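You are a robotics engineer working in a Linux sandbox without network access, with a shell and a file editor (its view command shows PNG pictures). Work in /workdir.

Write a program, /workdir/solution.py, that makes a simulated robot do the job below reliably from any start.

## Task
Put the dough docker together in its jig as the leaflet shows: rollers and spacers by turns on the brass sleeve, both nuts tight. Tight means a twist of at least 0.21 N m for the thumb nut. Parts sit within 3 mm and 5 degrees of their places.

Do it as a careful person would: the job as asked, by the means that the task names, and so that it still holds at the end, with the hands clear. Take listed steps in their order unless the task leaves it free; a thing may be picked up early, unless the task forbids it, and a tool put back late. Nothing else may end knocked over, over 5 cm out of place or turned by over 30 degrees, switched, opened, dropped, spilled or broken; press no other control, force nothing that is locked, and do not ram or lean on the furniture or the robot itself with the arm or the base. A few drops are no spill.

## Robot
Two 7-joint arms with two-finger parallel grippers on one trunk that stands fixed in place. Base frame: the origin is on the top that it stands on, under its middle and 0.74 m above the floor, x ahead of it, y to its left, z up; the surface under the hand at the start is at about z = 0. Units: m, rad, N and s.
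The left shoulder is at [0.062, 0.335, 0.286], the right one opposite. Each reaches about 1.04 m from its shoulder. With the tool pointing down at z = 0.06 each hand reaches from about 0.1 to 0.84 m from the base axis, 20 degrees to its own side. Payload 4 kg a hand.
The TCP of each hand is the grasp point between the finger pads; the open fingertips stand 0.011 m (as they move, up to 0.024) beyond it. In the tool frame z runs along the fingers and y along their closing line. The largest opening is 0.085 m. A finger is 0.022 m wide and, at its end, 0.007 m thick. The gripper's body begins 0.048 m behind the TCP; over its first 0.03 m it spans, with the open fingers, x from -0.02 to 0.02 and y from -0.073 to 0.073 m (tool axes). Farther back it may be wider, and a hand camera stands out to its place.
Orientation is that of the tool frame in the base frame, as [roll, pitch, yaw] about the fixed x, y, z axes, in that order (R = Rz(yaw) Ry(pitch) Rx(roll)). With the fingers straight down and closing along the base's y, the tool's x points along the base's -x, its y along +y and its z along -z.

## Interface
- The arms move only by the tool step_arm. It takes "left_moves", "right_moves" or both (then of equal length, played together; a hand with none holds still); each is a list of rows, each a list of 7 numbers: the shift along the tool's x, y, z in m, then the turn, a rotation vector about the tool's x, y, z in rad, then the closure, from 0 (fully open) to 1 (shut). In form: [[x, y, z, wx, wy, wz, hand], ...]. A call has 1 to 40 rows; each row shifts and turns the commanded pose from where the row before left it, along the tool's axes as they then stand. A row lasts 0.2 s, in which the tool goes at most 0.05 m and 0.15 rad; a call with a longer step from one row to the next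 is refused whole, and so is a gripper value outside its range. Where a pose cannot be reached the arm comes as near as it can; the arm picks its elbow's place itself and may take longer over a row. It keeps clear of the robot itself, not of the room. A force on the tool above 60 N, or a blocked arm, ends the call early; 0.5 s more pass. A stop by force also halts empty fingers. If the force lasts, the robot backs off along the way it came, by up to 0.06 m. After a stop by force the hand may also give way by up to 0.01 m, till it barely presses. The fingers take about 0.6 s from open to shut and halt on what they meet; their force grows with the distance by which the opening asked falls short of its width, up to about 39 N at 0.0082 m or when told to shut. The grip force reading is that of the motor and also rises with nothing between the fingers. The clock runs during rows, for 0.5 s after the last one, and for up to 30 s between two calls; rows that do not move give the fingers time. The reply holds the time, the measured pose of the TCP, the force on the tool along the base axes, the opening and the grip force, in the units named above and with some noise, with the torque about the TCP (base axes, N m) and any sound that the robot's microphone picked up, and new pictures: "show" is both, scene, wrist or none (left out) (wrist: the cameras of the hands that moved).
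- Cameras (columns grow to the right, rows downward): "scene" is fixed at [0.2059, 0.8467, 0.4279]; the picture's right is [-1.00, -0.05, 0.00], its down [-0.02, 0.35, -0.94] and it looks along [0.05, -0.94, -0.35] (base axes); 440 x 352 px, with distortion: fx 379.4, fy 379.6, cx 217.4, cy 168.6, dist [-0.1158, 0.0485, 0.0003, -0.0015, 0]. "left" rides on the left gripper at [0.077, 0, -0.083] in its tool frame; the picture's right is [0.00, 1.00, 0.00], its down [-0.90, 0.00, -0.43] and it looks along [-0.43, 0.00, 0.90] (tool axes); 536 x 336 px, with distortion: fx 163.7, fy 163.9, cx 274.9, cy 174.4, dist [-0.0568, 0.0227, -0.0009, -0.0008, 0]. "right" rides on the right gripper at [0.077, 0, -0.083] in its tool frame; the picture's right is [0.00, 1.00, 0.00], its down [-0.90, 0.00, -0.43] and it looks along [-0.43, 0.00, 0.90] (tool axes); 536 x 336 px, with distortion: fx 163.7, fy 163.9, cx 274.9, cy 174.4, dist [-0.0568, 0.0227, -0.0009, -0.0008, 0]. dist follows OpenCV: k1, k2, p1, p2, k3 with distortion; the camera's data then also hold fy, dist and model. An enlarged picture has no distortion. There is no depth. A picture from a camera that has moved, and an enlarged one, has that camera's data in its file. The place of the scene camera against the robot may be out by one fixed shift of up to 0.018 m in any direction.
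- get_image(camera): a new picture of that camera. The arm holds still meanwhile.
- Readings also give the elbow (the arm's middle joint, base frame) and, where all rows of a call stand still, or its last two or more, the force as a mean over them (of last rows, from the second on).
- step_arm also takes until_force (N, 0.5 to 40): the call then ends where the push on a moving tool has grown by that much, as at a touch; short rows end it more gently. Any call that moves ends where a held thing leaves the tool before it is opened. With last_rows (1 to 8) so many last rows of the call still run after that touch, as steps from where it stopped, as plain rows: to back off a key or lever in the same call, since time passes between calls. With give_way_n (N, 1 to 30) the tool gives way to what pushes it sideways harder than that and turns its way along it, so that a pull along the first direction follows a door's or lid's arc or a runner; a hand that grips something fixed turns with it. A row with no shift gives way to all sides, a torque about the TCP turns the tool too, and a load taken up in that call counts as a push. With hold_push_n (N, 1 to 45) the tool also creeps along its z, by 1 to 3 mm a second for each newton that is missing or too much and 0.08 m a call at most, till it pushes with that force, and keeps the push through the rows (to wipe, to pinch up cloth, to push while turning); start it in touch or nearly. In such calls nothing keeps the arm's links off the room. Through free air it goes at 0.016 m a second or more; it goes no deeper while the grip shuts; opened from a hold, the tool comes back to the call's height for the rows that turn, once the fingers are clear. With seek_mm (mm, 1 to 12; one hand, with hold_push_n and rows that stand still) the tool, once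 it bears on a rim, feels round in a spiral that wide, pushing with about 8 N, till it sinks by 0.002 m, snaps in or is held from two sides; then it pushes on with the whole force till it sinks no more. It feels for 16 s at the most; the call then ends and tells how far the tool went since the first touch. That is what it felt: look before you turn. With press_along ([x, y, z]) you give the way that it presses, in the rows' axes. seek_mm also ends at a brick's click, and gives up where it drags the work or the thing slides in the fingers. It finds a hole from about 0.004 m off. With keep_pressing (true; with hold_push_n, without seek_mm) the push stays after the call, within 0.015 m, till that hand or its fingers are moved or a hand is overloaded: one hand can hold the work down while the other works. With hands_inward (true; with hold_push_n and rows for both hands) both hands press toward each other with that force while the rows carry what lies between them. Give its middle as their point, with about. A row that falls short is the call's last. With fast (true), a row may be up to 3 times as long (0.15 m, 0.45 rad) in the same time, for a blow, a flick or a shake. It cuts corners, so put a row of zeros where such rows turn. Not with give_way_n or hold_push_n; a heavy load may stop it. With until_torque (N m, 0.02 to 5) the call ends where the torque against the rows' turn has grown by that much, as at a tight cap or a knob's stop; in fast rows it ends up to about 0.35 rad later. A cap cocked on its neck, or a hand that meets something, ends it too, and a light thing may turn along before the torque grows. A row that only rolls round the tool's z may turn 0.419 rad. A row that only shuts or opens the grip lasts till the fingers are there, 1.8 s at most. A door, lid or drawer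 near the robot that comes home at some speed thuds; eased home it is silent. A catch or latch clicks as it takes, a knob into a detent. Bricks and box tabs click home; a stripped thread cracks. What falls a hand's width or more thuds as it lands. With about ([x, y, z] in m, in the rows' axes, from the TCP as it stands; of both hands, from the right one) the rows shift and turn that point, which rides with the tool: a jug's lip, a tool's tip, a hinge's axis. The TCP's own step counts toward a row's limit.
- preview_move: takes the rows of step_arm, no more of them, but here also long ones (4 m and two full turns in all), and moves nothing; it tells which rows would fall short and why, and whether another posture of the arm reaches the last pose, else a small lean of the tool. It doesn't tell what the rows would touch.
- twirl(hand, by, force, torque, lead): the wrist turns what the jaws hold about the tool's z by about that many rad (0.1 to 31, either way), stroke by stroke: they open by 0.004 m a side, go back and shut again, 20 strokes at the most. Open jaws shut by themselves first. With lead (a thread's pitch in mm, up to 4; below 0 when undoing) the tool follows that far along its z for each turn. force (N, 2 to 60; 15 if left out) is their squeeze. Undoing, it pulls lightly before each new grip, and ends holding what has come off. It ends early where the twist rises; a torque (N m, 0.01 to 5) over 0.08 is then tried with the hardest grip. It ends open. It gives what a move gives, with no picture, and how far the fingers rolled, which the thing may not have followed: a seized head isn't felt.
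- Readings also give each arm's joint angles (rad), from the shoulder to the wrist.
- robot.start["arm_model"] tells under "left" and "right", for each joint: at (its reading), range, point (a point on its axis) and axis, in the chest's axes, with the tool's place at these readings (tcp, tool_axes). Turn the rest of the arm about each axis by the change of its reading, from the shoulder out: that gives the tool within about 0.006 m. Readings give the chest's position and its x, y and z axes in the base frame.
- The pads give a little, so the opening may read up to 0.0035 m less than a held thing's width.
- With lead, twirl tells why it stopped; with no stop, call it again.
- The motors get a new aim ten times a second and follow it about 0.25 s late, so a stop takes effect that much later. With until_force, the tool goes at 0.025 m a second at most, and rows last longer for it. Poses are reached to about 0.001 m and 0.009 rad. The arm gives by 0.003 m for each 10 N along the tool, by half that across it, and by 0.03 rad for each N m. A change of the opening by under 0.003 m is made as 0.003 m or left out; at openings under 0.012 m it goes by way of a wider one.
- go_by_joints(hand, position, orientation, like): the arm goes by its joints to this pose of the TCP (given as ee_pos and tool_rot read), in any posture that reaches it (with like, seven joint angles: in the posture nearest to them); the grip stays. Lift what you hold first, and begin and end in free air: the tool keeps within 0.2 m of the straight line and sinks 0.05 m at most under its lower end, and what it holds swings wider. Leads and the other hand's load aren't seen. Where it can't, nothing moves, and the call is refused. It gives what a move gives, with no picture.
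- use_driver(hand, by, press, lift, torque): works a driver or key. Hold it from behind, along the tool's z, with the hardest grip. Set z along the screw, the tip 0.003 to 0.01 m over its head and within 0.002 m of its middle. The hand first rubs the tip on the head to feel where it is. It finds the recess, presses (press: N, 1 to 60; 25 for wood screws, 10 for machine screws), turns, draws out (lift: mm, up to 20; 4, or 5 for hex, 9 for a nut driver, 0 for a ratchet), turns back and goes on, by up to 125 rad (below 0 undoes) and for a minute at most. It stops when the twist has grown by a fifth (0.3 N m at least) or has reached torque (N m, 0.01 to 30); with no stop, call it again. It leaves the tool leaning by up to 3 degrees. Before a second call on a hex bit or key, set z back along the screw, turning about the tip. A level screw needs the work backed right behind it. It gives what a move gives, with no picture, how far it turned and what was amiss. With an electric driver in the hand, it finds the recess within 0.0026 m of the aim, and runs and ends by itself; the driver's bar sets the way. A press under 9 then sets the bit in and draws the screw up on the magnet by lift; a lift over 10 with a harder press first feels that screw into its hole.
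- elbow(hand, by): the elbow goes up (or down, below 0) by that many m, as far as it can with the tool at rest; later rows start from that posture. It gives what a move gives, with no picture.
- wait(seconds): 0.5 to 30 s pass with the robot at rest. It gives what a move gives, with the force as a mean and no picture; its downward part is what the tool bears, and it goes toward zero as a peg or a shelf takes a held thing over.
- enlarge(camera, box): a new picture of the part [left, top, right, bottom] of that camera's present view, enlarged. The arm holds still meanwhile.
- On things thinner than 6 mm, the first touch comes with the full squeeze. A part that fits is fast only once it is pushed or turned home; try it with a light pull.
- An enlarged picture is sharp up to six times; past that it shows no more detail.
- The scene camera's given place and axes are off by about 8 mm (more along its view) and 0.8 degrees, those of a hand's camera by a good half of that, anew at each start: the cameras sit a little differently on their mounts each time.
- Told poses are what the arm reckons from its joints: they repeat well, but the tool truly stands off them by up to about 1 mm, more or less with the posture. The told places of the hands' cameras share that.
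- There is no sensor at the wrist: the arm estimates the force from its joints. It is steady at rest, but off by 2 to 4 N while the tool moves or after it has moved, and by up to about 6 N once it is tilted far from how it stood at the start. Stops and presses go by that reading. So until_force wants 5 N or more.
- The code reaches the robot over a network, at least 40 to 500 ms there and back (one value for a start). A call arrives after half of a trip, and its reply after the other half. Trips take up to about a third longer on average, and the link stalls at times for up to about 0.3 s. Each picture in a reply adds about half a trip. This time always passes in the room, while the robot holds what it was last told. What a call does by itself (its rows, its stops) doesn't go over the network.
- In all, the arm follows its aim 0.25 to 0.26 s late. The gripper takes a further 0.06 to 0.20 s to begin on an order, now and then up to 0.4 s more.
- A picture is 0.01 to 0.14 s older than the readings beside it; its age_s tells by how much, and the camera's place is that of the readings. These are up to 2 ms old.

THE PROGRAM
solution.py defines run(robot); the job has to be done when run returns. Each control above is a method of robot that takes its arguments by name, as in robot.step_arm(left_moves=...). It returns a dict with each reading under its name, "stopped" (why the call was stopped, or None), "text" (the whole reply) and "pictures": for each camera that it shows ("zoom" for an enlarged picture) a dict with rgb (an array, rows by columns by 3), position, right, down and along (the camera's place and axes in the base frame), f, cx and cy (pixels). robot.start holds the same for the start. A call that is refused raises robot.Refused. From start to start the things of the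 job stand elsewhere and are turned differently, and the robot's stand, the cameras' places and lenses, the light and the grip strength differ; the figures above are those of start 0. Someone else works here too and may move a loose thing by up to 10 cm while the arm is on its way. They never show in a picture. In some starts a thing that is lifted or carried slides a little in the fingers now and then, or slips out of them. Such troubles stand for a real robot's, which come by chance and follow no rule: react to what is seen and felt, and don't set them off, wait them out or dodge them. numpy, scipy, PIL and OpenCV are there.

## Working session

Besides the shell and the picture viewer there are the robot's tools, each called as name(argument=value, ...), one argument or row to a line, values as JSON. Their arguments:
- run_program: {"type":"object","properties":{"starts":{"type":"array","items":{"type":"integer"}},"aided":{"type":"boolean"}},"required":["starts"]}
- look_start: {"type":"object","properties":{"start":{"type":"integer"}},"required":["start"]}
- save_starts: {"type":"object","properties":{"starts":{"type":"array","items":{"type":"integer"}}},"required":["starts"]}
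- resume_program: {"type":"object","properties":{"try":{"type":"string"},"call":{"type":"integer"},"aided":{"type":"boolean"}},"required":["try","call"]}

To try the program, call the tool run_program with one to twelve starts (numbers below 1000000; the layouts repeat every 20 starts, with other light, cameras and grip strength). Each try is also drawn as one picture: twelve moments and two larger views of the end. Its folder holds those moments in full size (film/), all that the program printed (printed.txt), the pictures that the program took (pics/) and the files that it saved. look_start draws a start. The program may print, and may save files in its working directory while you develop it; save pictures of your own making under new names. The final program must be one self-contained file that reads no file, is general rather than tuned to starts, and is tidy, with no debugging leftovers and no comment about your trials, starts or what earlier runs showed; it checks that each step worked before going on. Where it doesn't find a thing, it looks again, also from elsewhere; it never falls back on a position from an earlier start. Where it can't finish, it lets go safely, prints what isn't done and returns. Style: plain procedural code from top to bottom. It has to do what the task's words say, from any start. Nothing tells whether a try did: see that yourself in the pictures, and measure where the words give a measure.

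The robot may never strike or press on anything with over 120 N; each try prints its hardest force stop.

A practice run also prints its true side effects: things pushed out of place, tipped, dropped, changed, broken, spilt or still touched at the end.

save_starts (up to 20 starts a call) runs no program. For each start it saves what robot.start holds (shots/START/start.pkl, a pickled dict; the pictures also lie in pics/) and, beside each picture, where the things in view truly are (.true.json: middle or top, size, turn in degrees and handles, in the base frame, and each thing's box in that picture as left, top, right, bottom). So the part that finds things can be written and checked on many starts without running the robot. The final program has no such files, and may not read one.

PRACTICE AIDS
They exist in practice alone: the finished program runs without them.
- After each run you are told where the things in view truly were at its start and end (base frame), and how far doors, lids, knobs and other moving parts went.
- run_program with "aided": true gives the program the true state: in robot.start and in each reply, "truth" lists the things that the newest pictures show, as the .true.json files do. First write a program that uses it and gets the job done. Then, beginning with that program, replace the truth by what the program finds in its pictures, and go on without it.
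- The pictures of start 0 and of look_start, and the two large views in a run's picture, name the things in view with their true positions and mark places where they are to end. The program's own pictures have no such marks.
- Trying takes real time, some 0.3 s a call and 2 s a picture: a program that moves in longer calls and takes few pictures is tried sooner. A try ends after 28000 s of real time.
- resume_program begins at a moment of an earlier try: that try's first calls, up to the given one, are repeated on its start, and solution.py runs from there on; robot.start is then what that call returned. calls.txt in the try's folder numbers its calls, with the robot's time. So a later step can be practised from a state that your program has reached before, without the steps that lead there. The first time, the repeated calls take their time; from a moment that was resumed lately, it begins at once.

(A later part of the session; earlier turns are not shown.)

```bash
cd /workdir && cat src/1_head.py src/2_*.py
```

```text
"""Puts the dough docker together in its jig, in the order of the leaflet.

The hand cameras find the jig, the parts and what stands in the way, and are calibrated on the jig.
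Each part is looked at before it is taken, measured in the fingers, threaded on under a force limit
and looked at again in its place. Lengths are in metres, angles in radians; a pose is (place, axes).
"""
from contextlib import suppress
from itertools import product
from types import SimpleNamespace as Record

import cv2
import numpy as np
from scipy.optimize import minimize
from scipy.spatial import cKDTree
from scipy.spatial.transform import Rotation

X, Y, Z = np.eye(3)
DOWN = np.diag([-1.0, 1.0, -1.0])
HANDS = ("right", "left")

# The robot.
UPPER_ARM, FOREARM, WRIST_TO_TCP = 0.4208, 0.3143, 0.3095
WIDEST, HALF_PAD = 0.0853, 0.011
CAMERA_SEAT = np.array([0.0767, 0.0, -0.0832])
TRAVEL_HEIGHT, HOVER = 0.33, 0.06

# The frame in its jig. The jig's x runs from the wooden grip's post to the rollers' post.
POST_X, POST_RADIUS, JIG_HALF = 0.055, 0.004, (0.105, 0.045)
JIG_TOP, FRAME_TOP, SLEEVE_TOP, PLATE_TOP, POST_TOP = 0.012, 0.017, 0.109, 0.114, 0.126
BOARD_TOP, PLATE_REST = 0.008, 0.018

# The nuts need 0.21 N m; more is asked of the wrist, whose reading of the twist is rough.
THREAD_PITCH_MM, SNUG, TIGHT = 1.25, 0.33, 0.42

# The parts, each about its own z: radius, half its height, radius of the bore, width between the pads,
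# how far below its top the fingertips go, and the least and most area of its patch in a picture.
SHAPES = {
    "sleeve": Record(radius=0.007, half=0.046, bore=0.0045, width=0.014, depth=0.030, patch=(1.2e-4, 4e-3)),
    "roller": Record(radius=0.0171, half=0.005, bore=0.0075, width=0.054, depth=0.0085, patch=(7e-4, 4e-3)),
    "spacer": Record(radius=0.0139, half=0.005, bore=0.0075, width=0.028, depth=0.008, patch=(1.8e-4, 1.4e-3)),
    "grip": Record(radius=0.0139, half=0.046, bore=0.0045, width=0.028, depth=0.030, patch=(4e-4, 7e-3)),
    "plate": Record(radius=0.016, half=0.0025, bore=0.0045, width=0.032, depth=0.008, patch=(2.5e-3, 9e-3)),
    "nut": Record(radius=0.0145, half=0.005, bore=0.0042, width=0.030, depth=0.0095, patch=(2e-4, 1.6e-3)),
}
TUBES, RINGS = ("sleeve", "grip"), ("spacer", "nut")
PIN_STEP, PIN_REACH = np.pi / 6, 0.028
CHAMFER, RIDGE, COLLAR, COLLAR_RADIUS = 0.001, 0.0005, 0.004, 0.0085

# How well an outline agrees with a picture of the thing itself.
LIKELY, SURE = 0.6, 0.68

# What the program knows at any moment; begin() fills it.
S = Record()


class Stuck(Exception):
    """The job cannot go on."""


class Slipped(Exception):
    """A part has left the fingers."""


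# ---------------------------------------------------------------- geometry

def unit(v):
    return v / np.linalg.norm(v, axis=-1, keepdims=True)


def apart(a, b):
    return float(np.linalg.norm(np.subtract(a, b)))


def rot(vector):
    return cv2.Rodrigues(np.asarray(vector, float))[0]


def turn_between(R0, R1):
    """The rotation vector from R0 to R1, in the axes of R0."""
    return Rotation.from_matrix(R0.T @ R1).as_rotvec()


def swing(a, b):
    """The least rotation that lays direction a on direction b."""
    across = np.cross(a, b)
    return rot(across / (np.linalg.norm(across) + 1e-12) * np.arctan2(np.linalg.norm(across), a @ b))


def heading(v):
    return np.arctan2(v[1], v[0])


def bearing(angle):
    return np.array([np.cos(angle), np.sin(angle), 0.0])


def wrapped(angle, period=2 * np.pi):
    return (angle + period / 2) % period - period / 2


def at_height(p, z):
    return np.array([p[0], p[1], z])


def grid(step, *reaches):
    """Shifts a step apart that go either way along each of these vectors, as far as it is long."""
    counts = [round(np.linalg.norm(reach) / step) for reach in reaches]
    return np.array(list(product(*[np.linspace(-1, 1, 2 * count + 1) for count in counts]))) @ np.array(reaches)


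def thing(kind, p, R=np.eye(3)):
    return Record(kind=kind, p=np.array(p, float), R=np.array(R), score=0.0, clutter=np.zeros((0, 4)))


def upright(part):
    return abs(part.R[2, 2]) > 0.9


def underside(kind):
    """How far a part reaches below its middle; the nut has a collar under its knurled head."""
    return SHAPES[kind].half + (COLLAR if kind == "nut" else 0.0)


def resting_height(kind, R):
    """How high a part's middle is above what it rests on."""
    shape, up = SHAPES[kind], R[2, 2]
    return max(shape.half * abs(up) + shape.radius * np.hypot(R[0, 2], R[1, 2]), underside(kind) * up)


def changed(part, by):
    """The part shifted by the first three numbers, and tilted about x and y by the other two."""
    return thing(part.kind, part.p + by[:3], rot([*by[3:], 0.0]) @ part.R)


def turned_over(part):
    return thing(part.kind, part.p, part.R @ rot(np.pi * Y))


def ends_of(part):
    reach = POST_X * part.R[:, 0] if part.kind == "plate" else SHAPES[part.kind].half * part.R[:, 2]
    return [part.p + reach, part.p - reach]


def in_base(held, pose):
    return thing(held.kind, pose[0] + pose[1] @ held.p, pose[1] @ held.R)


def on_jig(x, z):
    return at_height(S.jig.p + x * S.jig.R[:, 0], z)
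# ---------------------------------------------------------------- the arms

def call(control, **arguments):
    reply = getattr(S.robot, control)(**arguments)
    S.now.update(reply)
    return reply


def tool(hand):
    return np.array(S.now[hand + "_ee_pos"]), Rotation.from_euler("xyz", S.now[hand + "_tool_rot"]).as_matrix()


def joints(hand):
    return np.array(S.now[hand + "_joint angles"])


def opening(hand):
    return S.now[hand + "_gripper_width"]


def fingertip(width):
    """How far the fingertips stand beyond the TCP; they swing on a link."""
    return np.sqrt(0.05715 ** 2 - (width / 2 - 0.0049) ** 2) - 0.032


def read_arm(hand):
    """The shoulder's place, the joints' senses and the tool's axes with all joints at zero."""
    model = S.robot.start["arm_model"][hand]
    R, senses = np.eye(3), []
    for angle, axis in zip(model["at"], np.array(model["axis"])):
        senses.append(np.sign((R @ axis).sum()))
        R = R @ rot(-angle * axis)
    shoulder = at_height(model["point"][0], model["point"][1][2]) + S.robot.start["chest position"]
    return Record(shoulder=shoulder, senses=np.array(senses), axes=R @ np.array(model["tool_axes"]).T,
                  limits=np.array(model["range"]), roll=np.sign(np.dot(model["axis"][6], model["tool_axes"][2])))


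def zyz(R):
    return np.array([np.arctan2(R[1, 2], R[0, 2]), np.arccos(np.clip(R[2, 2], -1, 1)), np.arctan2(R[2, 1], -R[2, 0])])


def posture(hand, pose, swivel=0.0, like=None):
    """Joint angles, elbow and wrist for a pose, with the elbow up; None if the arm cannot take it.

    Shoulder and wrist can each be set in two ways; the one nearer to like, or to a plain posture, is taken.
    """
    arm, (p, R) = S.arms[hand], pose
    wrist = p - WRIST_TO_TCP * R[:, 2]
    span = apart(wrist, arm.shoulder)
    if not 0.255 < span < 0.724:
        return None
    out = (wrist - arm.shoulder) / span
    hinge = rot(swivel * out) @ unit(np.array([-out[1], out[0], 0.0]))
    lift = np.arccos((UPPER_ARM ** 2 + span ** 2 - FOREARM ** 2) / (2 * UPPER_ARM * span))
    bend = np.arccos((span ** 2 - UPPER_ARM ** 2 - FOREARM ** 2) / (2 * UPPER_ARM * FOREARM))
    along = rot(-lift * hinge) @ out
    upper = np.c_[np.cross(hinge, along), hinge, along]
    angles = np.r_[zyz(upper), bend, zyz((upper @ rot(bend * Y)).T @ R @ arm.axes.T)]
    like = np.array([heading(out), 0.5, 0, bend, 0, 1.5, 0]) if like is None else like.angles * arm.senses
    for group, compared in ((slice(0, 3), 3), (slice(4, 7), 2)):
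        twins = angles[group], wrapped(angles[group] * [1, -1, 1] + [np.pi, 0, np.pi])
        angles[group] = min(twins, key=lambda twin: apart(twin[:compared], like[group][:compared]))
    angles *= arm.senses
    room = np.minimum(angles - arm.limits[:, 0], arm.limits[:, 1] - angles)
    if room[[0, 1, 2, 4, 6]].min() < 0.15 or room[5] < 0.06 or abs(angles[5]) < 0.2:
        return None
    return Record(angles=angles, elbow=arm.shoulder + UPPER_ARM * along, wrist=wrist, span=span)


def pose_of(hand, angles):
    """The tool's pose in a posture."""
    arm = S.arms[hand]
    q = angles * arm.senses
    upper = Rotation.from_euler("ZYZ", q[:3]).as_matrix()
    fore = upper @ rot(q[3] * Y)
    R = fore @ Rotation.from_euler("ZYZ", q[4:]).as_matrix() @ arm.axes
    return arm.shoulder + UPPER_ARM * upper[:, 2] + FOREARM * fore[:, 2] + WRIST_TO_TCP * R[:, 2], R


def rows_along(hand, poses, step):
    """The rows of step_arm that lead from the commanded pose through these poses."""
    (p, R), rows = S.aim[hand], []
    closure = float(np.clip(1 - S.asked[hand] / WIDEST, 0, 1))
    for p1, R1 in poses:
        turn = turn_between(R, R1)
        count = int(np.ceil(max(apart(p, p1) / step, np.linalg.norm(turn) / 0.1, 1)))
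        for k in range(count):
            rows.append([*((R @ rot(turn * k / count)).T @ (p1 - p) / count), *(turn / count), closure])
        p, R = p1, R1
    return np.array(rows).tolist()


def holding(hand, kind):
    """Whether the fingers stand as far apart as such a part is wide."""
    return abs(opening(hand) - SHAPES[kind].width + 0.001) < 0.0055


def check_hold(hand):
    if hand in S.held and ("left the tool" in (S.now["stopped"] or "") or not holding(hand, S.held[hand].kind)):
        raise Slipped


def move(hand, poses, step=0.03, **options):
    """Moves on straight lines through the poses and comes to rest; tells whether the tool got there."""
    rows = rows_along(hand, poses + poses[-1:], step)
    for first in range(0, len(rows), 40):
        stopped = call("step_arm", **{hand + "_moves": rows[first:first + 40]}, **options)["stopped"]
        if stopped:
            break
    p, R = tool(hand)
    arrived = not stopped and apart(p, poses[-1][0]) < 0.003 and np.linalg.norm(turn_between(R, poses[-1][1])) < 0.03
    S.aim[hand] = (poses[-1][0] + 0.2 * (p - poses[-1][0]), poses[-1][1]) if arrived else (p, R)
    check_hold(hand)
    return arrived


def shifted(hand, by):
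    return S.aim[hand][0] + by, S.aim[hand][1]


def would_arrive(hand, poses):
    return "fall short" not in S.robot.preview_move(**{hand + "_moves": rows_along(hand, poses, 0.1)})["text"]


def set_fingers(hand, width):
    S.asked[hand] = width
    call("step_arm", **{hand + "_moves": rows_along(hand, [S.aim[hand]] * 3, 1.0)})


def swing_to(hand, pose, angles, halvings=2):
    """Goes by the joints from one high pose to another, in stages if need be; tells whether the tool got there."""
    try:
        call("go_by_joints", hand=hand, position=pose[0].tolist(), like=angles.tolist(),
             orientation=Rotation.from_matrix(pose[1]).as_euler("xyz").tolist())
    except S.robot.Refused:
        between = (joints(hand) + angles) / 2
        halfway = pose_of(hand, between)
        halfway = overhead(hand, halfway, 0.38 + WRIST_TO_TCP * max(0.0, halfway[1][2, 2] + 0.2))
        return halvings > 0 and swing_to(hand, halfway, between, halvings - 1) and swing_to(hand, pose, angles, halvings - 1)
    arrived = not S.now["stopped"] and apart(tool(hand)[0], pose[0]) < 0.003
    S.aim[hand] = pose if arrived else tool(hand)
    check_hold(hand)
    return arrived


def overhead(hand, pose, height):
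    """The pose at this height above the given one, drawn in as far as the arm's reach needs."""
    p, R = at_height(pose[0], max(height, pose[0][2])), pose[1]
    out = p - WRIST_TO_TCP * R[:, 2] - S.arms[hand].shoulder
    level = np.hypot(out[0], out[1])
    return p - at_height(out, 0) * max(0.0, 1 - np.sqrt(0.70 ** 2 - out[2] ** 2) / level), R


def other_hand(hand):
    return HANDS[1 - HANDS.index(hand)]


def travel_height(kind=None):
    return TRAVEL_HEIGHT + (0.04 if kind in TUBES else 0.0)


def rise(hand):
    """Lifts the hand, straight up at first, to the height at which it travels; tells whether it is up there."""
    height = travel_height(S.held[hand].kind if hand in S.held else None)
    for attempt in range(4):
        if tool(hand)[0][2] > height - 0.015:
            break
        p, R = S.aim[hand]
        if attempt:
            unwind = -0.15 * joints(hand)[6] * S.arms[hand].roll
            inward = 0.03 * unit(at_height(S.arms[hand].shoulder - S.arms[other_hand(hand)].shoulder, 0)) * (p[2] > 0.22)
            straighter = swing(R[:, 2], unit(R[:, 2] - Z * (p[2] > 0.12)))
            move(hand, [(p + inward, straighter @ R @ rot(unwind * Z))])
        low = overhead(hand, S.aim[hand], min(p[2] + HOVER, height))
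        move(hand, [low, overhead(hand, low, height)])
    return tool(hand)[0][2] > height - 0.015


def park(hand, places):
    """Puts the hand high up beside its own shoulder; farther out if the other hand is at a place near that."""
    shoulder = S.arms[hand].shoulder
    crowded = any(apart(place[:2], shoulder[:2]) < 0.3 for place in places)
    angle, reach, height = (1.0, 0.50, 0.38) if crowded else (1.15, 0.36, 0.42)
    place = at_height(shoulder + reach * bearing(angle * np.sign(shoulder[1])), height)
    if apart(tool(hand)[0], place) > 0.02 and rise(hand):
        poses = [(place, rot(yaw * Z) @ DOWN) for yaw in np.arange(0, 2 * np.pi, 0.3)]
        options = [(pose, bent.angles) for pose in poses for bent in [posture(hand, pose)] if bent]
        for pose, angles in sorted(options, key=lambda option: apart(option[1], joints(hand)))[::6]:
            if swing_to(hand, pose, angles):
                return


def close_by(way):
    """Whether the tool is low and near enough to go straight to the first pose of a planned way."""
    off = S.aim[way.hand][0] - way.poses[0][0]
    return (way.hand == S.busy and np.hypot(off[0], off[1]) < 0.045 and -0.045 < off[2] < 0.07
            and apart(way.angles[1], joints(way.hand)) < 0.9)


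def go_high(way):
    """Goes to the top of a planned way; tells whether the tool got there."""
    hand = way.hand
    park(other_hand(hand), [way.top[0], tool(hand)[0]])
    S.busy, S.jig = hand, S.calibrated.get(hand, S.jig)
    there = apart(S.aim[hand][0], way.top[0]) < 0.02 and apart(way.angles[0], joints(hand)) < 0.15
    return there or rise(hand) and swing_to(hand, way.top, way.angles[0])


def go_low(way):
    """Goes on to the first low pose of a planned way, if the arm can follow all of the way."""
    lead = [] if close_by(way) else [overhead(way.hand, way.poses[0], way.poses[0][0][2] + HOVER)]
    return would_arrive(way.hand, lead + way.poses) and move(way.hand, lead + way.poses[:1])


def carry_across(way):
    """Carries the held part to the first pose of a planned way just above the posts, if that is clear."""
    hand, (p0, R0), (p1, R1) = way.hand, S.aim[way.hand], way.poses[0]
    turn, height = turn_between(R0, R1), max(p1[2] + 0.022, 0.19)
    if np.linalg.norm(turn) > 2.3 or abs(way.angles[1] - joints(hand))[4:].max() > 2.4:
        return False
    level = [(at_height(p0 + k * (p1 - p0), height), R0 @ rot(k * turn)) for k in np.linspace(0, 1, 15)]
    balls = np.vstack([*hand_hull(way.width), np.c_[ends_of(S.held[hand]), [PIN_REACH] * 2]])
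    poses = [level[0], level[0], level[-1], level[-1]]
    awkward = sum(posture(hand, pose) is None for pose in level)
    return (awkward < 5 and min(gap(balls, pose, tall_things()) for pose in level) > 0.006
            and would_arrive(hand, poses + way.poses) and move(hand, poses + way.poses[:1]))


def go(plan):
    """Goes to the first low pose of the best open way that plan gives; returns that way, or None."""
    refused = []
    while len(refused) < 6:
        way = plan(refused)
        if way is None or way.hand in S.held and not close_by(way) and carry_across(way):
            return way
        if (close_by(way) or go_high(way)) and go_low(way):
            return way
        refused.append(way)
    return None
```

```bash
cd /workdir && cat src/3_see.py src/4_find.py
```

```text
# ---------------------------------------------------------------- pictures

def camera_axes(picture):
    u, _, v = np.linalg.svd(np.c_[picture["right"], picture["down"], picture["along"]])
    return u @ v


def camera_skew(hand, picture):
    """How far the told place of a camera lies from where the told pose of its tool puts it."""
    return picture["position"] - camera_axes(picture) @ S.mount[hand].T @ CAMERA_SEAT - tool(hand)[0]


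def as_view(hand, picture):
    """A picture without distortion, with its camera and the pose of the tool that took it."""
    S.skew[hand] += 0.3 * (camera_skew(hand, picture) - S.skew[hand])
    p, R = picture["position"] - S.skew[hand], camera_axes(picture)
    tool_axes = R @ S.mount[hand].T
    return Record(hand=hand, p=p, R=R, f=picture["f"], c=np.array([picture["cx"], picture["cy"]]) - 0.5,
                  rgb=picture["rgb"], tone=np.log(picture["rgb"].astype(np.float32) + 25), tensors={},
                  tool=(p - tool_axes @ CAMERA_SEAT, tool_axes), holding=hand in S.held)


def look(hand, points=None, margin=0.03):
    """Takes a picture: all of the camera's view, or enlarged to hold the points and a margin round them."""
    lens = S.lenses[hand]
    size = np.array(lens["rgb"].shape[1::-1])
    box = np.r_[0, 0, size]
    if points is not None:
        p, R = tool(hand)
        around = np.reshape(points, (-1, 1, 3)) + margin * np.r_[np.eye(3), -np.eye(3)]
        seen = ((around.reshape(-1, 3) - p) @ R - CAMERA_SEAT) @ S.mount[hand]
        flat = np.clip(seen[:, :2] / np.maximum(seen[:, 2:], 0.02), -1.6, 1.6)
        r2 = (flat ** 2).sum(1, keepdims=True)
        pixels = [lens["cx"], lens["cy"]] + lens["f"] * flat * (1 + lens["dist"][0] * r2 + lens["dist"][1] * r2 ** 2)
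        half = size / 2 * np.clip((np.ptp(pixels, axis=0) / size).max(), 1 / 6, 1)
        middle = np.clip((pixels.min(0) + pixels.max(0)) / 2, half, size - half)
        box = np.r_[middle - half, middle + half]
    return as_view(hand, call("enlarge", camera=hand, box=np.round(box).astype(int).tolist())["pictures"]["zoom"])


def eye(view):
    """The camera's pose, corrected by what is known of how it sits on its mount."""
    error = S.mount_error[view.hand]
    return view.p + view.R @ error[:3], view.R @ rot(error[3:])


def project(view, points):
    p, R = eye(view)
    seen = (points - p) @ R
    return view.c + view.f * seen[..., :2] / np.maximum(seen[..., 2:], 1e-3)


def rays(view, pixels):
    flat = (np.asarray(pixels, float) - view.c) / view.f
    return unit(np.concatenate([flat, np.ones_like(flat[..., :1])], axis=-1)) @ eye(view)[1].T


def on_level(view, pixels, z):
    """Where the pixels' rays meet the level z."""
    p, along = eye(view)[0], rays(view, pixels)
    return p + along * (z - p[2]) / np.minimum(along[..., 2:], -0.05)


def in_sight(view, pixels):
    """Which pixels lie in the picture and clear of the open gripper."""
    across, down = np.moveaxis((pixels - view.c) / view.f, -1, 0)
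    behind_gripper = (down > 0.65) | ((down > 0.15) & (abs(across) > 0.3) & (abs(across) < 2.2 * down + 0.3))
    return ((pixels > 2) & (pixels < np.array(view.rgb.shape[1::-1]) - 3)).all(-1) & (view.holding | ~behind_gripper)


def sample(image, pixels):
    """The image's values at a rows-by-columns array of pixels."""
    return cv2.remap(image, pixels.astype(np.float32), None, cv2.INTER_LINEAR, borderMode=cv2.BORDER_REPLICATE)


# ---------------------------------------------------------------- outlines: rows of point and tangent

def arc(x, y, z, radius, first=0.0, last=2 * np.pi, count=32):
    a = first + (np.arange(count) + 0.5) / count * (last - first)
    return np.c_[x + radius * np.cos(a), y + radius * np.sin(a), np.full(count, z), -np.sin(a), np.cos(a), 0 * a]


def segment(a, b, count):
    a, b = np.array(a, float), np.array(b, float)
    return np.c_[a + np.outer((np.arange(count) + 0.5) / count, b - a), np.tile(unit(b - a), (count, 1))]


def flanks(seen_from, x, radius, low, high, count):
    """The two sides of an upright cylinder."""
    towards = seen_from - x * X
    spread = np.arccos(min(1.0, radius / np.hypot(towards[0], towards[1])))
    feet = [x * X + radius * bearing(heading(towards) + side * spread) for side in (1, -1)]
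    return [segment(foot + low * Z, foot + high * Z, count) for foot in feet] if spread > 0.3 else []


def hole(shape, x, z):
    """The bore's edge under its chamfer, and the chamfer's fainter rim, in the face at z."""
    return [arc(x, 0, z - np.sign(z) * CHAMFER, shape.bore, count=24), arc(x, 0, z, shape.bore + CHAMFER, count=8)]


def stadium(z):
    radius = SHAPES["plate"].radius
    return ([segment([-POST_X, s * radius, z], [POST_X, s * radius, z], 20) for s in (1, -1)]
            + [arc(s * POST_X, 0, z, radius, -s * np.pi / 2, (2 - s) * np.pi / 2, 12) for s in (1, -1)])


def jig_outline(seen_from):
    lines = stadium(FRAME_TOP - 0.0005)
    for s in (1, -1):
        z = 0.011 * (s * seen_from[:2] < JIG_HALF)
        lines += [segment([s * 0.105, -0.04, z[0]], [s * 0.105, 0.04, z[0]], 8),
                  segment([-0.1, s * 0.045, z[1]], [0.1, s * 0.045, z[1]], 16),
                  arc(s * 0.094, 0.034, 0.013, 0.0047, count=12), arc(s * 0.094, -0.034, 0.013, 0.0047, count=12),
                  arc(s * POST_X, 0, POST_TOP, 0.003, count=12)]
        lines += flanks(seen_from, s * POST_X, POST_RADIUS, SLEEVE_TOP, POST_TOP - 0.001, 6)
    return lines


def near_rim(seen_from, z, radius):
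    """The half of a cylinder's rim that faces the camera."""
    return arc(0, 0, z, radius, heading(seen_from) - 1.4, heading(seen_from) + 1.4, 12)


def collar_outline(seen_from):
    head, end = -SHAPES["nut"].half, -underside("nut")
    return flanks(seen_from, 0, COLLAR_RADIUS, end, head, 2) + [near_rim(seen_from, z, COLLAR_RADIUS) for z in (head, end)]


def round_outline(kind, seen_from):
    shape, beside = SHAPES[kind], np.hypot(seen_from[0], seen_from[1])
    lines = flanks(seen_from, 0, shape.radius + RIDGE * (kind == "nut"), -shape.half, shape.half, 24 if kind in TUBES else 5)
    for end, face in ((1, shape.half), (-1, -underside(kind))):
        facing = end * seen_from[2] - shape.half
        if facing > 0.05 * beside:
            lines += [arc(0, 0, end * shape.half, shape.radius)] + (hole(shape, 0, face) if facing > 0.15 * beside else [])
        elif beside > 1.05 * shape.radius:
            lines.append(near_rim(seen_from, end * shape.half, shape.radius))
    return lines + (collar_outline(seen_from) if kind == "nut" and seen_from[2] < 0.25 * beside else [])


def knurling(seen_from):
    ridges = [SHAPES["nut"].radius * bearing(heading(seen_from) + angle) for angle in np.linspace(-0.9, 0.9, 17)]
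    return [segment(ridge - 0.0035 * Z, ridge + 0.0035 * Z, 4) for ridge in ridges]


def outline(view, part, textured=False):
    """The edges that a thing shows to the camera, in the base frame; if textured, with a nut's knurling."""
    seen_from = part.R.T @ (eye(view)[0] - part.p)
    near = np.sign(seen_from[2])
    if part.kind == "jig":
        lines = jig_outline(seen_from)
    elif part.kind == "post":
        lines = [arc(0, 0, 0, 0.003, count=24)] + flanks(seen_from, 0, POST_RADIUS, -0.011, -0.001, 10)
    elif part.kind == "collar":
        lines = collar_outline(seen_from)
    elif part.kind == "plate":
        shape = SHAPES["plate"]
        lines = stadium(near * shape.half) + hole(shape, POST_X, near * shape.half) + hole(shape, -POST_X, near * shape.half)
    elif part.kind == "roller":
        shape = SHAPES["roller"]
        lines = [arc(0, 0, near * shape.half, shape.radius)] + hole(shape, 0, near * shape.half)
        for R, s in product([rot(k * PIN_STEP * Z) for k in range(12)], (1, -1)):
            lines.append(segment(R @ [0.021, s * 0.003, 0], R @ [PIN_REACH, s * 0.0015, 0], 2))
    else:
        lines = round_outline(part.kind, seen_from)
    if textured and part.kind == "nut" and abs(unit(seen_from)[2]) < 0.45:
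        lines += knurling(seen_from)
    lines = np.vstack(lines)
    return part.p + lines[:, :3] @ part.R.T, lines[:, 3:] @ part.R.T


# ---------------------------------------------------------------- fitting outlines to pictures

def normals(view, points, tangents):
    along = project(view, points + 1e-4 * tangents) - project(view, points) + 1e-9
    return unit(along)[:, ::-1] * [-1, 1]


def pixels_per_metre(view, point):
    p, R = eye(view)
    return view.f / max((point - p) @ R[:, 2], 0.03)


def edge_directions(view, blur):
    """The doubled direction of the edge at each pixel, near unit length where the edge is clear."""
    blur = max(0.8, round(blur * 2) / 2)
    if blur not in view.tensors:
        soft = cv2.GaussianBlur(view.tone, (0, 0), min(blur, 1.5))
        gx, gy = cv2.Sobel(soft, -1, 1, 0) / 8, cv2.Sobel(soft, -1, 0, 1) / 8
        tensor = np.dstack([(gx * gx - gy * gy).sum(2), (2 * gx * gy).sum(2), (gx * gx + gy * gy).sum(2)])
        view.tensors[blur] = cv2.GaussianBlur(tensor[..., :2] / (tensor[..., 2:] + 0.025 ** 2), (0, 0), blur * 0.7)
    return view.tensors[blur]


def agreement(view, part, shifts=np.zeros((1, 3)), blur=0.0):
    """How well the outline lies on edges, from about 0 to 1, for each shift of the thing."""
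    points, tangents = outline(view, part, textured=True)
    nx, ny = normals(view, points, tangents).T
    pixels = project(view, points + shifts[:, None])
    field = sample(edge_directions(view, blur * pixels_per_metre(view, part.p)), pixels)
    shown = in_sight(view, pixels)
    along = (field[..., 0] * (nx * nx - ny * ny) + field[..., 1] * 2 * nx * ny) * shown
    return along.sum(1) / np.maximum(shown.sum(1), 0.7 * len(points))


def search(view, part, step, reaches, turns=np.zeros((1, 3))):
    """Lays the thing where its outline agrees best, among turns and a grid of shifts."""
    shifts = grid(step, *reaches)
    turned = [thing(part.kind, part.p, rot(turn) @ part.R) for turn in turns]
    scores = np.array([agreement(view, option, shifts, step / 2) for option in turned])
    best_turn, best_shift = np.unravel_index(scores.argmax(), scores.shape)
    part.p, part.R, part.score = part.p + shifts[best_shift], turned[best_turn].R, scores.max()


def edge_offsets(view, part, reach):
    """Outline points, how their pixels move with them, the pixel offsets to the nearest clear edges, and weights."""
    points, tangents = outline(view, part)
    pixels, across = project(view, points), normals(view, points, tangents)
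    reach = max(2.0, reach * pixels_per_metre(view, part.p))
    steps = np.arange(-reach - 1, reach + 1.1, 0.5)
    soft = cv2.GaussianBlur(view.tone, (0, 0), 0.8)
    profile = sum(sample(soft, (pixels + side * across[:, ::-1] * [-1, 1])[:, None] + steps[:, None] * across[:, None])
                  for side in (-1.2, 0, 1.2)) / 3
    slope = np.linalg.norm(profile[:, 2:] - profile[:, :-2], axis=2)
    before, middle, after, steps = slope[:, :-2], slope[:, 1:-1], slope[:, 2:], steps[2:-2]
    merit = np.minimum(middle, 0.2) * (middle > before) * (middle >= after) * np.exp(-0.5 * (steps / reach) ** 2)
    best = np.arange(len(points)), merit.argmax(1)
    offsets = steps[best[1]] + 0.25 * (before - after)[best] / np.minimum((before - 2 * middle + after)[best], -1e-6)
    weights = np.minimum(merit[best] / 0.06, 1) ** 2 * in_sight(view, pixels) / (1 + (2.5 * offsets / reach) ** 2)
    gains = np.stack([((project(view, points + 1e-5 * axis) - pixels) * across).sum(1) * 1e5 for axis in np.eye(3)], 1)
    return points, gains, offsets, weights


def fit(views, part, doubt, reaches=(0.002, 0.002, 0.0012, 0.0008, 0.0006, 0.0006), axes=np.eye(3), mount_doubt=None):
    """Refines a thing's pose on the edges in the views.

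    doubt holds how far its shift and turn along the axes may be out; with mount_doubt the camera's
    seat on its mount is refined as well.
    """
    doubt = np.r_[doubt, np.full(6, 1e-9) if mount_doubt is None else mount_doubt]
    total = np.zeros(12)
    for reach in reaches:
        normal, pull = np.diag(1 / doubt ** 2), -total / doubt ** 2
        for view in views:
            points, gains, offsets, weights = edge_offsets(view, part, reach)
            p, R = eye(view)
            slopes = np.c_[gains @ axes, np.cross(points - part.p, gains) @ axes,
                           -gains @ R, -np.cross(points - p, gains) @ R]
            normal += slopes.T @ (slopes * weights[:, None]) / 4
            pull += slopes.T @ (offsets * weights) / 4
        change = np.linalg.solve(normal, pull)
        total += change
        part.p, part.R = part.p + axes @ change[:3], rot(axes @ change[3:6]) @ part.R
        S.mount_error[views[0].hand] += change[6:]
    part.score = float(np.mean([agreement(view, part)[0] for view in views]))
# ---------------------------------------------------------------- recognising things

def colour_masks(view):
    """For each kind of thing, the pixels that have about its colour, judged against the wooden top's."""
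    tone = cv2.GaussianBlur(np.log(view.rgb.astype(np.float32) + 8), (0, 0), 0.8)
    values = np.dstack([tone[..., 1], tone[..., 0] - tone[..., 1], tone[..., 2] - tone[..., 1]])
    woody = (values[..., 1] - values[..., 2] > 0.2) & (values[..., 1] > 0.03)
    if woody.mean() > 0.3 or view.hand not in S.wood:
        S.wood[view.hand] = np.median(values[woody], axis=0)
    light, red, blue = np.moveaxis(values - S.wood[view.hand], -1, 0)
    grey, brass = (abs(red + 0.22) < 0.14) & (abs(blue - 0.35) < 0.2), blue < -0.22
    masks = {"board": (red < -0.36) & (blue > 0.5), "jig": grey & (light < -0.1), "plate": grey & (light > -0.1),
             "roller": grey & (light > 0.0), "spacer": (red < -0.42) & (blue < 0.3),
             "nut": brass | (light > 0.45) & (blue < 0.32), "grip": (light < -0.25) & (red > 0.03),
             "sleeve": brass | (light < -0.3) & (red > -0.35) & (blue < 0.3), "brass": brass}
    masks["wood"] = (abs(red) < 0.1) & (abs(blue) < 0.16) & (light > -0.45) & ~masks["grip"]
    masks["empty"] = masks["wood"] | masks["board"]
    return masks


def opened(mask, size):
    """The mask without what is thinner than so many pixels."""
    return cv2.morphologyEx(mask.astype(np.uint8), cv2.MORPH_OPEN, np.ones((size, size)))


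def within(view, mask, points):
    """Which of the points show in the mask."""
    pixels = project(view, points)
    columns, rows = np.clip(np.round(pixels), 0, np.array(mask.shape[::-1]) - 1).astype(int).T
    return in_sight(view, pixels) & (mask[rows, columns] > 0)


def silhouette(view, part):
    return cv2.convexHull(np.clip(project(view, outline(view, part)[0]), -9999, 9999).astype(np.float32))


def cover(view, part):
    """The mask of the pixels that a part takes up."""
    corners = np.round(silhouette(view, part)).astype(np.int32)
    return cv2.fillConvexPoly(np.zeros(view.rgb.shape[:2], np.uint8), corners, 1) > 0


def tint(view, mask, part):
    """The share of a part's pixels that lie in the mask."""
    covered = cover(view, part)
    return (mask & covered).sum() / max(covered.sum(), 1)


def coloured(view, masks, part, share):
    """Whether about this share of a part's pixels has its colour; a sleeve mirrors much, but shows some brass."""
    if part.kind == "sleeve" and (masks["brass"] & cover(view, part)).sum() < 4e-5 * pixels_per_metre(view, part.p) ** 2:
        return False
    return tint(view, masks[part.kind], part) > share * (0.6 if part.kind == "sleeve" else 1.0)


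def patches(view, mask, least, most):
    """The middle pixels of the mask's patches whose area on the top lies between these bounds."""
    found = []
    for contour in cv2.findContours(mask.astype(np.uint8), cv2.RETR_LIST, cv2.CHAIN_APPROX_NONE)[0]:
        if len(contour) > 12 and cv2.contourArea(contour, True) < 0:
            rim = cv2.convexHull(contour)[:, 0].astype(float)
            area = cv2.contourArea(on_level(view, rim, 0.005)[:, :2].astype(np.float32))
            if least < area < most and rays(view, rim)[:, 2].max() < -0.4:
                found.append(np.array(cv2.minAreaRect(contour)[0]))
    return found


def seeds(view, mask, point):
    """Pixels, 2 cm apart, all over the mask round a point; they find a part whose patch runs into others."""
    size = 1 + 2 * round(0.003 * pixels_per_metre(view, point))
    cells = np.unique(np.round(on_level(view, np.argwhere(opened(mask, size))[:, ::-1], 0.0) / 0.02), axis=0) * 0.02
    return [project(view, cell) for cell in cells if apart(cell[:2], point[:2]) < 0.22]


def attitudes(kind):
    """The axes in which a thing may lie: those of it standing, and those of it leaning or fallen over."""
    period, count = {"jig": (np.pi, 36), "plate": (np.pi, 36), "roller": (PIN_STEP, 6)}.get(kind, (1.0, 1))
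    standing = [rot(k * period / count * Z) for k in range(count)]
    if kind in TUBES:
        return standing, [rot(np.pi / 2 * bearing(angle)) for angle in np.arange(0, np.pi, np.pi / 24)]
    if kind == "plate":
        return standing, standing
    tilts = {"jig": (), "roller": (0.3,)}.get(kind, (0.4, 0.8, 1.2, np.pi / 2))
    return standing, [rot(tilt * bearing(angle)) @ R for tilt in tilts for angle in np.arange(12) * np.pi / 6 for R in standing[::2]]


def supports(kind, point):
    """The levels on which a loose part about this point may rest."""
    off = abs((point - S.jig.p) @ S.jig.R)[:2]
    if "plate" not in S.wanted and point[2] > SLEEVE_TOP and (off < (POST_X, SHAPES["plate"].radius)).all():
        return (PLATE_TOP,)
    if (off < JIG_HALF).all():
        return JIG_TOP, FRAME_TOP
    return 0.0, PLATE_REST if kind == "plate" else BOARD_TOP


def laid(view, kind, pixel, R):
    """The things with these axes that would show at a pixel, for what they may rest on."""
    if kind == "jig":
        return [thing(kind, on_level(view, pixel, 0.0), R)]
    height = resting_height(kind, R)
    high, low = (supports(kind, on_level(view, pixel, level + height)) for level in (PLATE_TOP, JIG_TOP))
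    levels = high if PLATE_TOP in high else low if kind == "plate" else [np.mean(low)]
    return [thing(kind, on_level(view, pixel, level + height), R) for level in levels]


def recognise(view, kind, pixel, span, step):
    """The thing of this kind that best explains the edges round a pixel, however it lies."""
    best = thing(kind, 0 * Z)
    for choices, handicap in zip(attitudes(kind), (0.0, 0.04)):
        options = [option for R in choices for option in laid(view, kind, pixel, R)]
        for option in options:
            search(view, option, step, [span * X, span * Y])
        for option in sorted(options, key=lambda option: -option.score)[:3]:
            lean = 0.2 if handicap else 1e-6
            fit([view], option, [span, span, 0.006, lean, lean, 0.1], step * np.array([2, 1.5, 1, 0.7, 0.5]))
            if option.score > best.score + handicap:
                best = option
        if best.score > 0.75:
            break
    return best


def right_way_up(views, nut):
    """The nut with its collar at the end where it shows, or else at the hidden end."""
    options, evidence = [nut, turned_over(nut)], []
    for option in options:
        fit(views, option, [0.003, 0.003, 0.003, 0.05, 0.05, 1e-6])
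        hidden = unit(eye(views[0])[0] - option.p) @ option.R[:, 2] > 0.3
        collar = agreement(views[0], thing("collar", option.p, option.R), grid(0.0004, 0.0008 * X, 0.0008 * Y))
        evidence.append(0.35 if hidden else collar.max())
    return options[np.argmax(evidence)]


def own_patch(view, ring):
    """The hull of the patch that has a ring's colour and about its size and place; None if there is none."""
    scale, pixel = pixels_per_metre(view, ring.p), project(view, ring.p).tolist()
    size = 1 + 2 * round(0.0006 * scale)
    mask = opened(1 - opened(~colour_masks(view)[ring.kind], size), size)
    for contour in cv2.findContours(mask, cv2.RETR_EXTERNAL, cv2.CHAIN_APPROX_SIMPLE)[0]:
        hull = cv2.convexHull(contour).astype(np.float32)
        if 2.2e-4 < cv2.contourArea(hull) / scale ** 2 < 1.1e-3 and cv2.pointPolygonTest(hull, pixel, True) > -0.008 * scale:
            return hull
    return None


def overlap(first, second):
    shared = cv2.intersectConvexConvex(first, second)[0]
    return shared / (cv2.contourArea(first) + cv2.contourArea(second) - shared)


def centroid(hull):
    moments = cv2.moments(hull)
    return np.array([moments["m10"], moments["m01"]]) / moments["m00"]


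def by_silhouette(views, part):
    """A ring seen from the side has few clear edges; this lays it so that it fills its patch, if it can."""
    hulls = [own_patch(view, part) for view in views]
    if any(hull is None for hull in hulls):
        return part

    def filling(option):
        return np.mean([overlap(silhouette(view, option), hull) for view, hull in zip(views, hulls)])

    def misfit(change, option):
        option = changed(option, change)
        afloat = max(0.0, abs(option.p[2] - resting_height(part.kind, option.R) - 0.008) - 0.014)
        return 50 * afloat - filling(option) - 0.25 * np.mean([agreement(view, option) for view in views])

    options, middle = [], centroid(hulls[0])
    for tilt, angle in product(np.arange(1, 12 if part.kind == "nut" else 7) * np.pi / 12, np.arange(24) * np.pi / 12):
        R = rot(tilt * bearing(angle))
        off = centroid(silhouette(views[0], *laid(views[0], part.kind, middle, R))) - middle
        options += laid(views[0], part.kind, middle - off, R)
    settings = {"initial_simplex": np.eye(6, 5) * [0.002, 0.002, 0.002, 0.1, 0.1], "maxfev": 120}
    results = [(minimize(misfit, np.zeros(5), (option,), "Nelder-Mead", options=settings), option)
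               for option in sorted(options, key=lambda option: misfit(np.zeros(5), option))[:4]]
    result, option = min(results, key=lambda pair: pair[0].fun)
    best = changed(option, result.x)
    best.score = LIKELY
    return best if filling(best) > 0.85 else part


def out_of_question(view, kind, pixel):
    """Whether a pixel shows the docker itself, a tall thing of the room or a place beyond all reach."""
    ray = np.array([on_level(view, pixel, z) for z in np.arange(0.005, POST_TOP, 0.01)])
    for x in (0.0,) if kind == "plate" else (POST_X, -POST_X):
        if np.hypot(*(ray - on_jig(x, 0))[:, :2].T).min() < 0.016:
            return True
    beside = np.hypot(*(S.room[:, None, :2] - ray[2:, :2]).T).T
    return ((beside < 0.01) & (S.room[:, 2:3] > ray[2:, 2])).any() or all(
        apart(ray[0, :2], S.arms[hand].shoulder[:2]) > 0.95 for hand in S.calibrated)


def identify(view, masks, kind, pixel, span=0.006):
    """The loose part of this kind that shows about a pixel; None unless its shape and its colour bear it out."""
    if out_of_question(view, kind, pixel):
        return None
    part = recognise(view, kind, pixel, 0.014 if kind in TUBES else span, 0.002)
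    if kind in RINGS and part.score < LIKELY:
        part = by_silhouette([view], part)
    borne_out = part.score > 0.52 and coloured(view, masks, part, 0.38 if part.score < 0.78 else 0.15)
    return part if borne_out and not out_of_question(view, kind, project(view, part.p)) else None


def forget(part):
    S.parts = [other for other in S.parts if other is not part]


def enter(part):
    """Puts a part, if any, on the list of loose parts, unless a likelier one is listed at its place."""
    rival = part and next((other for other in S.parts if apart(other.p[:2], part.p[:2]) < 0.02), None)
    if part is None or rival and rival.score >= part.score:
        return
    if rival and rival.kind == part.kind:
        vars(rival).update(vars(part))
    else:
        forget(rival)
        S.parts.append(part)


def note_parts(view, kinds):
    """Brings the list of loose parts, and of bare spots, up to date with a picture."""
    masks = colour_masks(view)
    S.parts = [part for part in S.parts if not in_sight(view, project(view, outline(view, part)[0])).all()
               or tint(view, masks["empty"], part) < 0.85]
    for kind in kinds:
        for pixel in patches(view, masks[kind], *SHAPES[kind].patch):
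            enter(identify(view, masks, kind, pixel))
    disc = np.vstack([arc(0, 0, 0, radius)[:, :3] for radius in (0.01, 0.025, 0.04)])
    for spot in at_height(np.round(eye(view)[0] / 0.05) * 0.05, 0) + grid(0.05, 0.25 * X, 0.25 * Y):
        if within(view, masks["wood"], spot + disc).all() and all(apart(spot, other) > 0.01 for other in S.bare):
            S.bare.append(spot)


def stereo_points(first, second):
    """The places of the pixels that match between two pictures taken side by side, but for standing parts."""
    (p, R), baseline = eye(first), eye(second)[0] - eye(first)[0]
    right = unit(baseline)
    down = unit(np.cross(R[:, 2], right))
    axes = np.c_[right, down, np.cross(right, down)]
    flat = np.dstack(np.meshgrid(np.arange(-360, 260), np.arange(-170, 170))) / first.f
    along = np.dstack([flat, np.ones(flat.shape[:2])]) @ axes.T
    pixels = [project(view, eye(view)[0] + along) for view in (first, second)]
    matcher = cv2.StereoSGBM_create(0, 96, 7, P1=1200, P2=4700, disp12MaxDiff=1, uniquenessRatio=12,
                                    speckleWindowSize=80, speckleRange=1)
    disparity = matcher.compute(sample(first.rgb, pixels[0]), sample(second.rgb, pixels[1])) / 16
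    points = p + along * (first.f * np.linalg.norm(baseline) / np.maximum(disparity, 1))[..., None]
    masks = colour_masks(first)
    of_parts = sample(cv2.dilate(opened(masks["grip"] | masks["brass"], 3), np.ones((7, 7))), pixels[0]) > 0
    return points[in_sight(first, pixels[0]) & in_sight(second, project(second, points)) & (disparity > 8) & ~of_parts]


def map_room(pairs):
    """Columns for the tall things round the work, such as the leaflets."""
    points = np.vstack([stereo_points(*pair) for pair in pairs])
    points = points[(points[:, 2] > 0.04) & (points[:, 2] < 0.3)]
    for view in [view for pair in pairs for view in pair]:
        seen_through = cv2.erode(colour_masks(view)["empty"].astype(np.uint8), np.ones((5, 5)))
        points = points[~within(view, seen_through, points)]
    known = [*robot_columns()[:, :2], on_jig(POST_X, 0)[:2], on_jig(-POST_X, 0)[:2]]
    for place, radius in zip(known, [0.11] * (len(known) - 2) + [0.06] * 2):
        points = points[np.hypot(*(points[:, :2] - place).T) > radius]
    cells, index = np.unique(np.round(points[:, :2] / 0.015), axis=0, return_inverse=True)
    heights = [points[index.ravel() == k, 2] for k in range(len(cells))]
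    S.room = np.array([[*(0.015 * cell), np.percentile(z, 90) + 0.01, 0.011] for cell, z in zip(cells, heights)
                       if len(z) >= 8]).reshape(-1, 4)
    crowd = np.array([len(near) for near in cKDTree(S.room[:, :2]).query_ball_point(S.room[:, :2], 0.06)], int)
    S.room = S.room[crowd >= 14]
```

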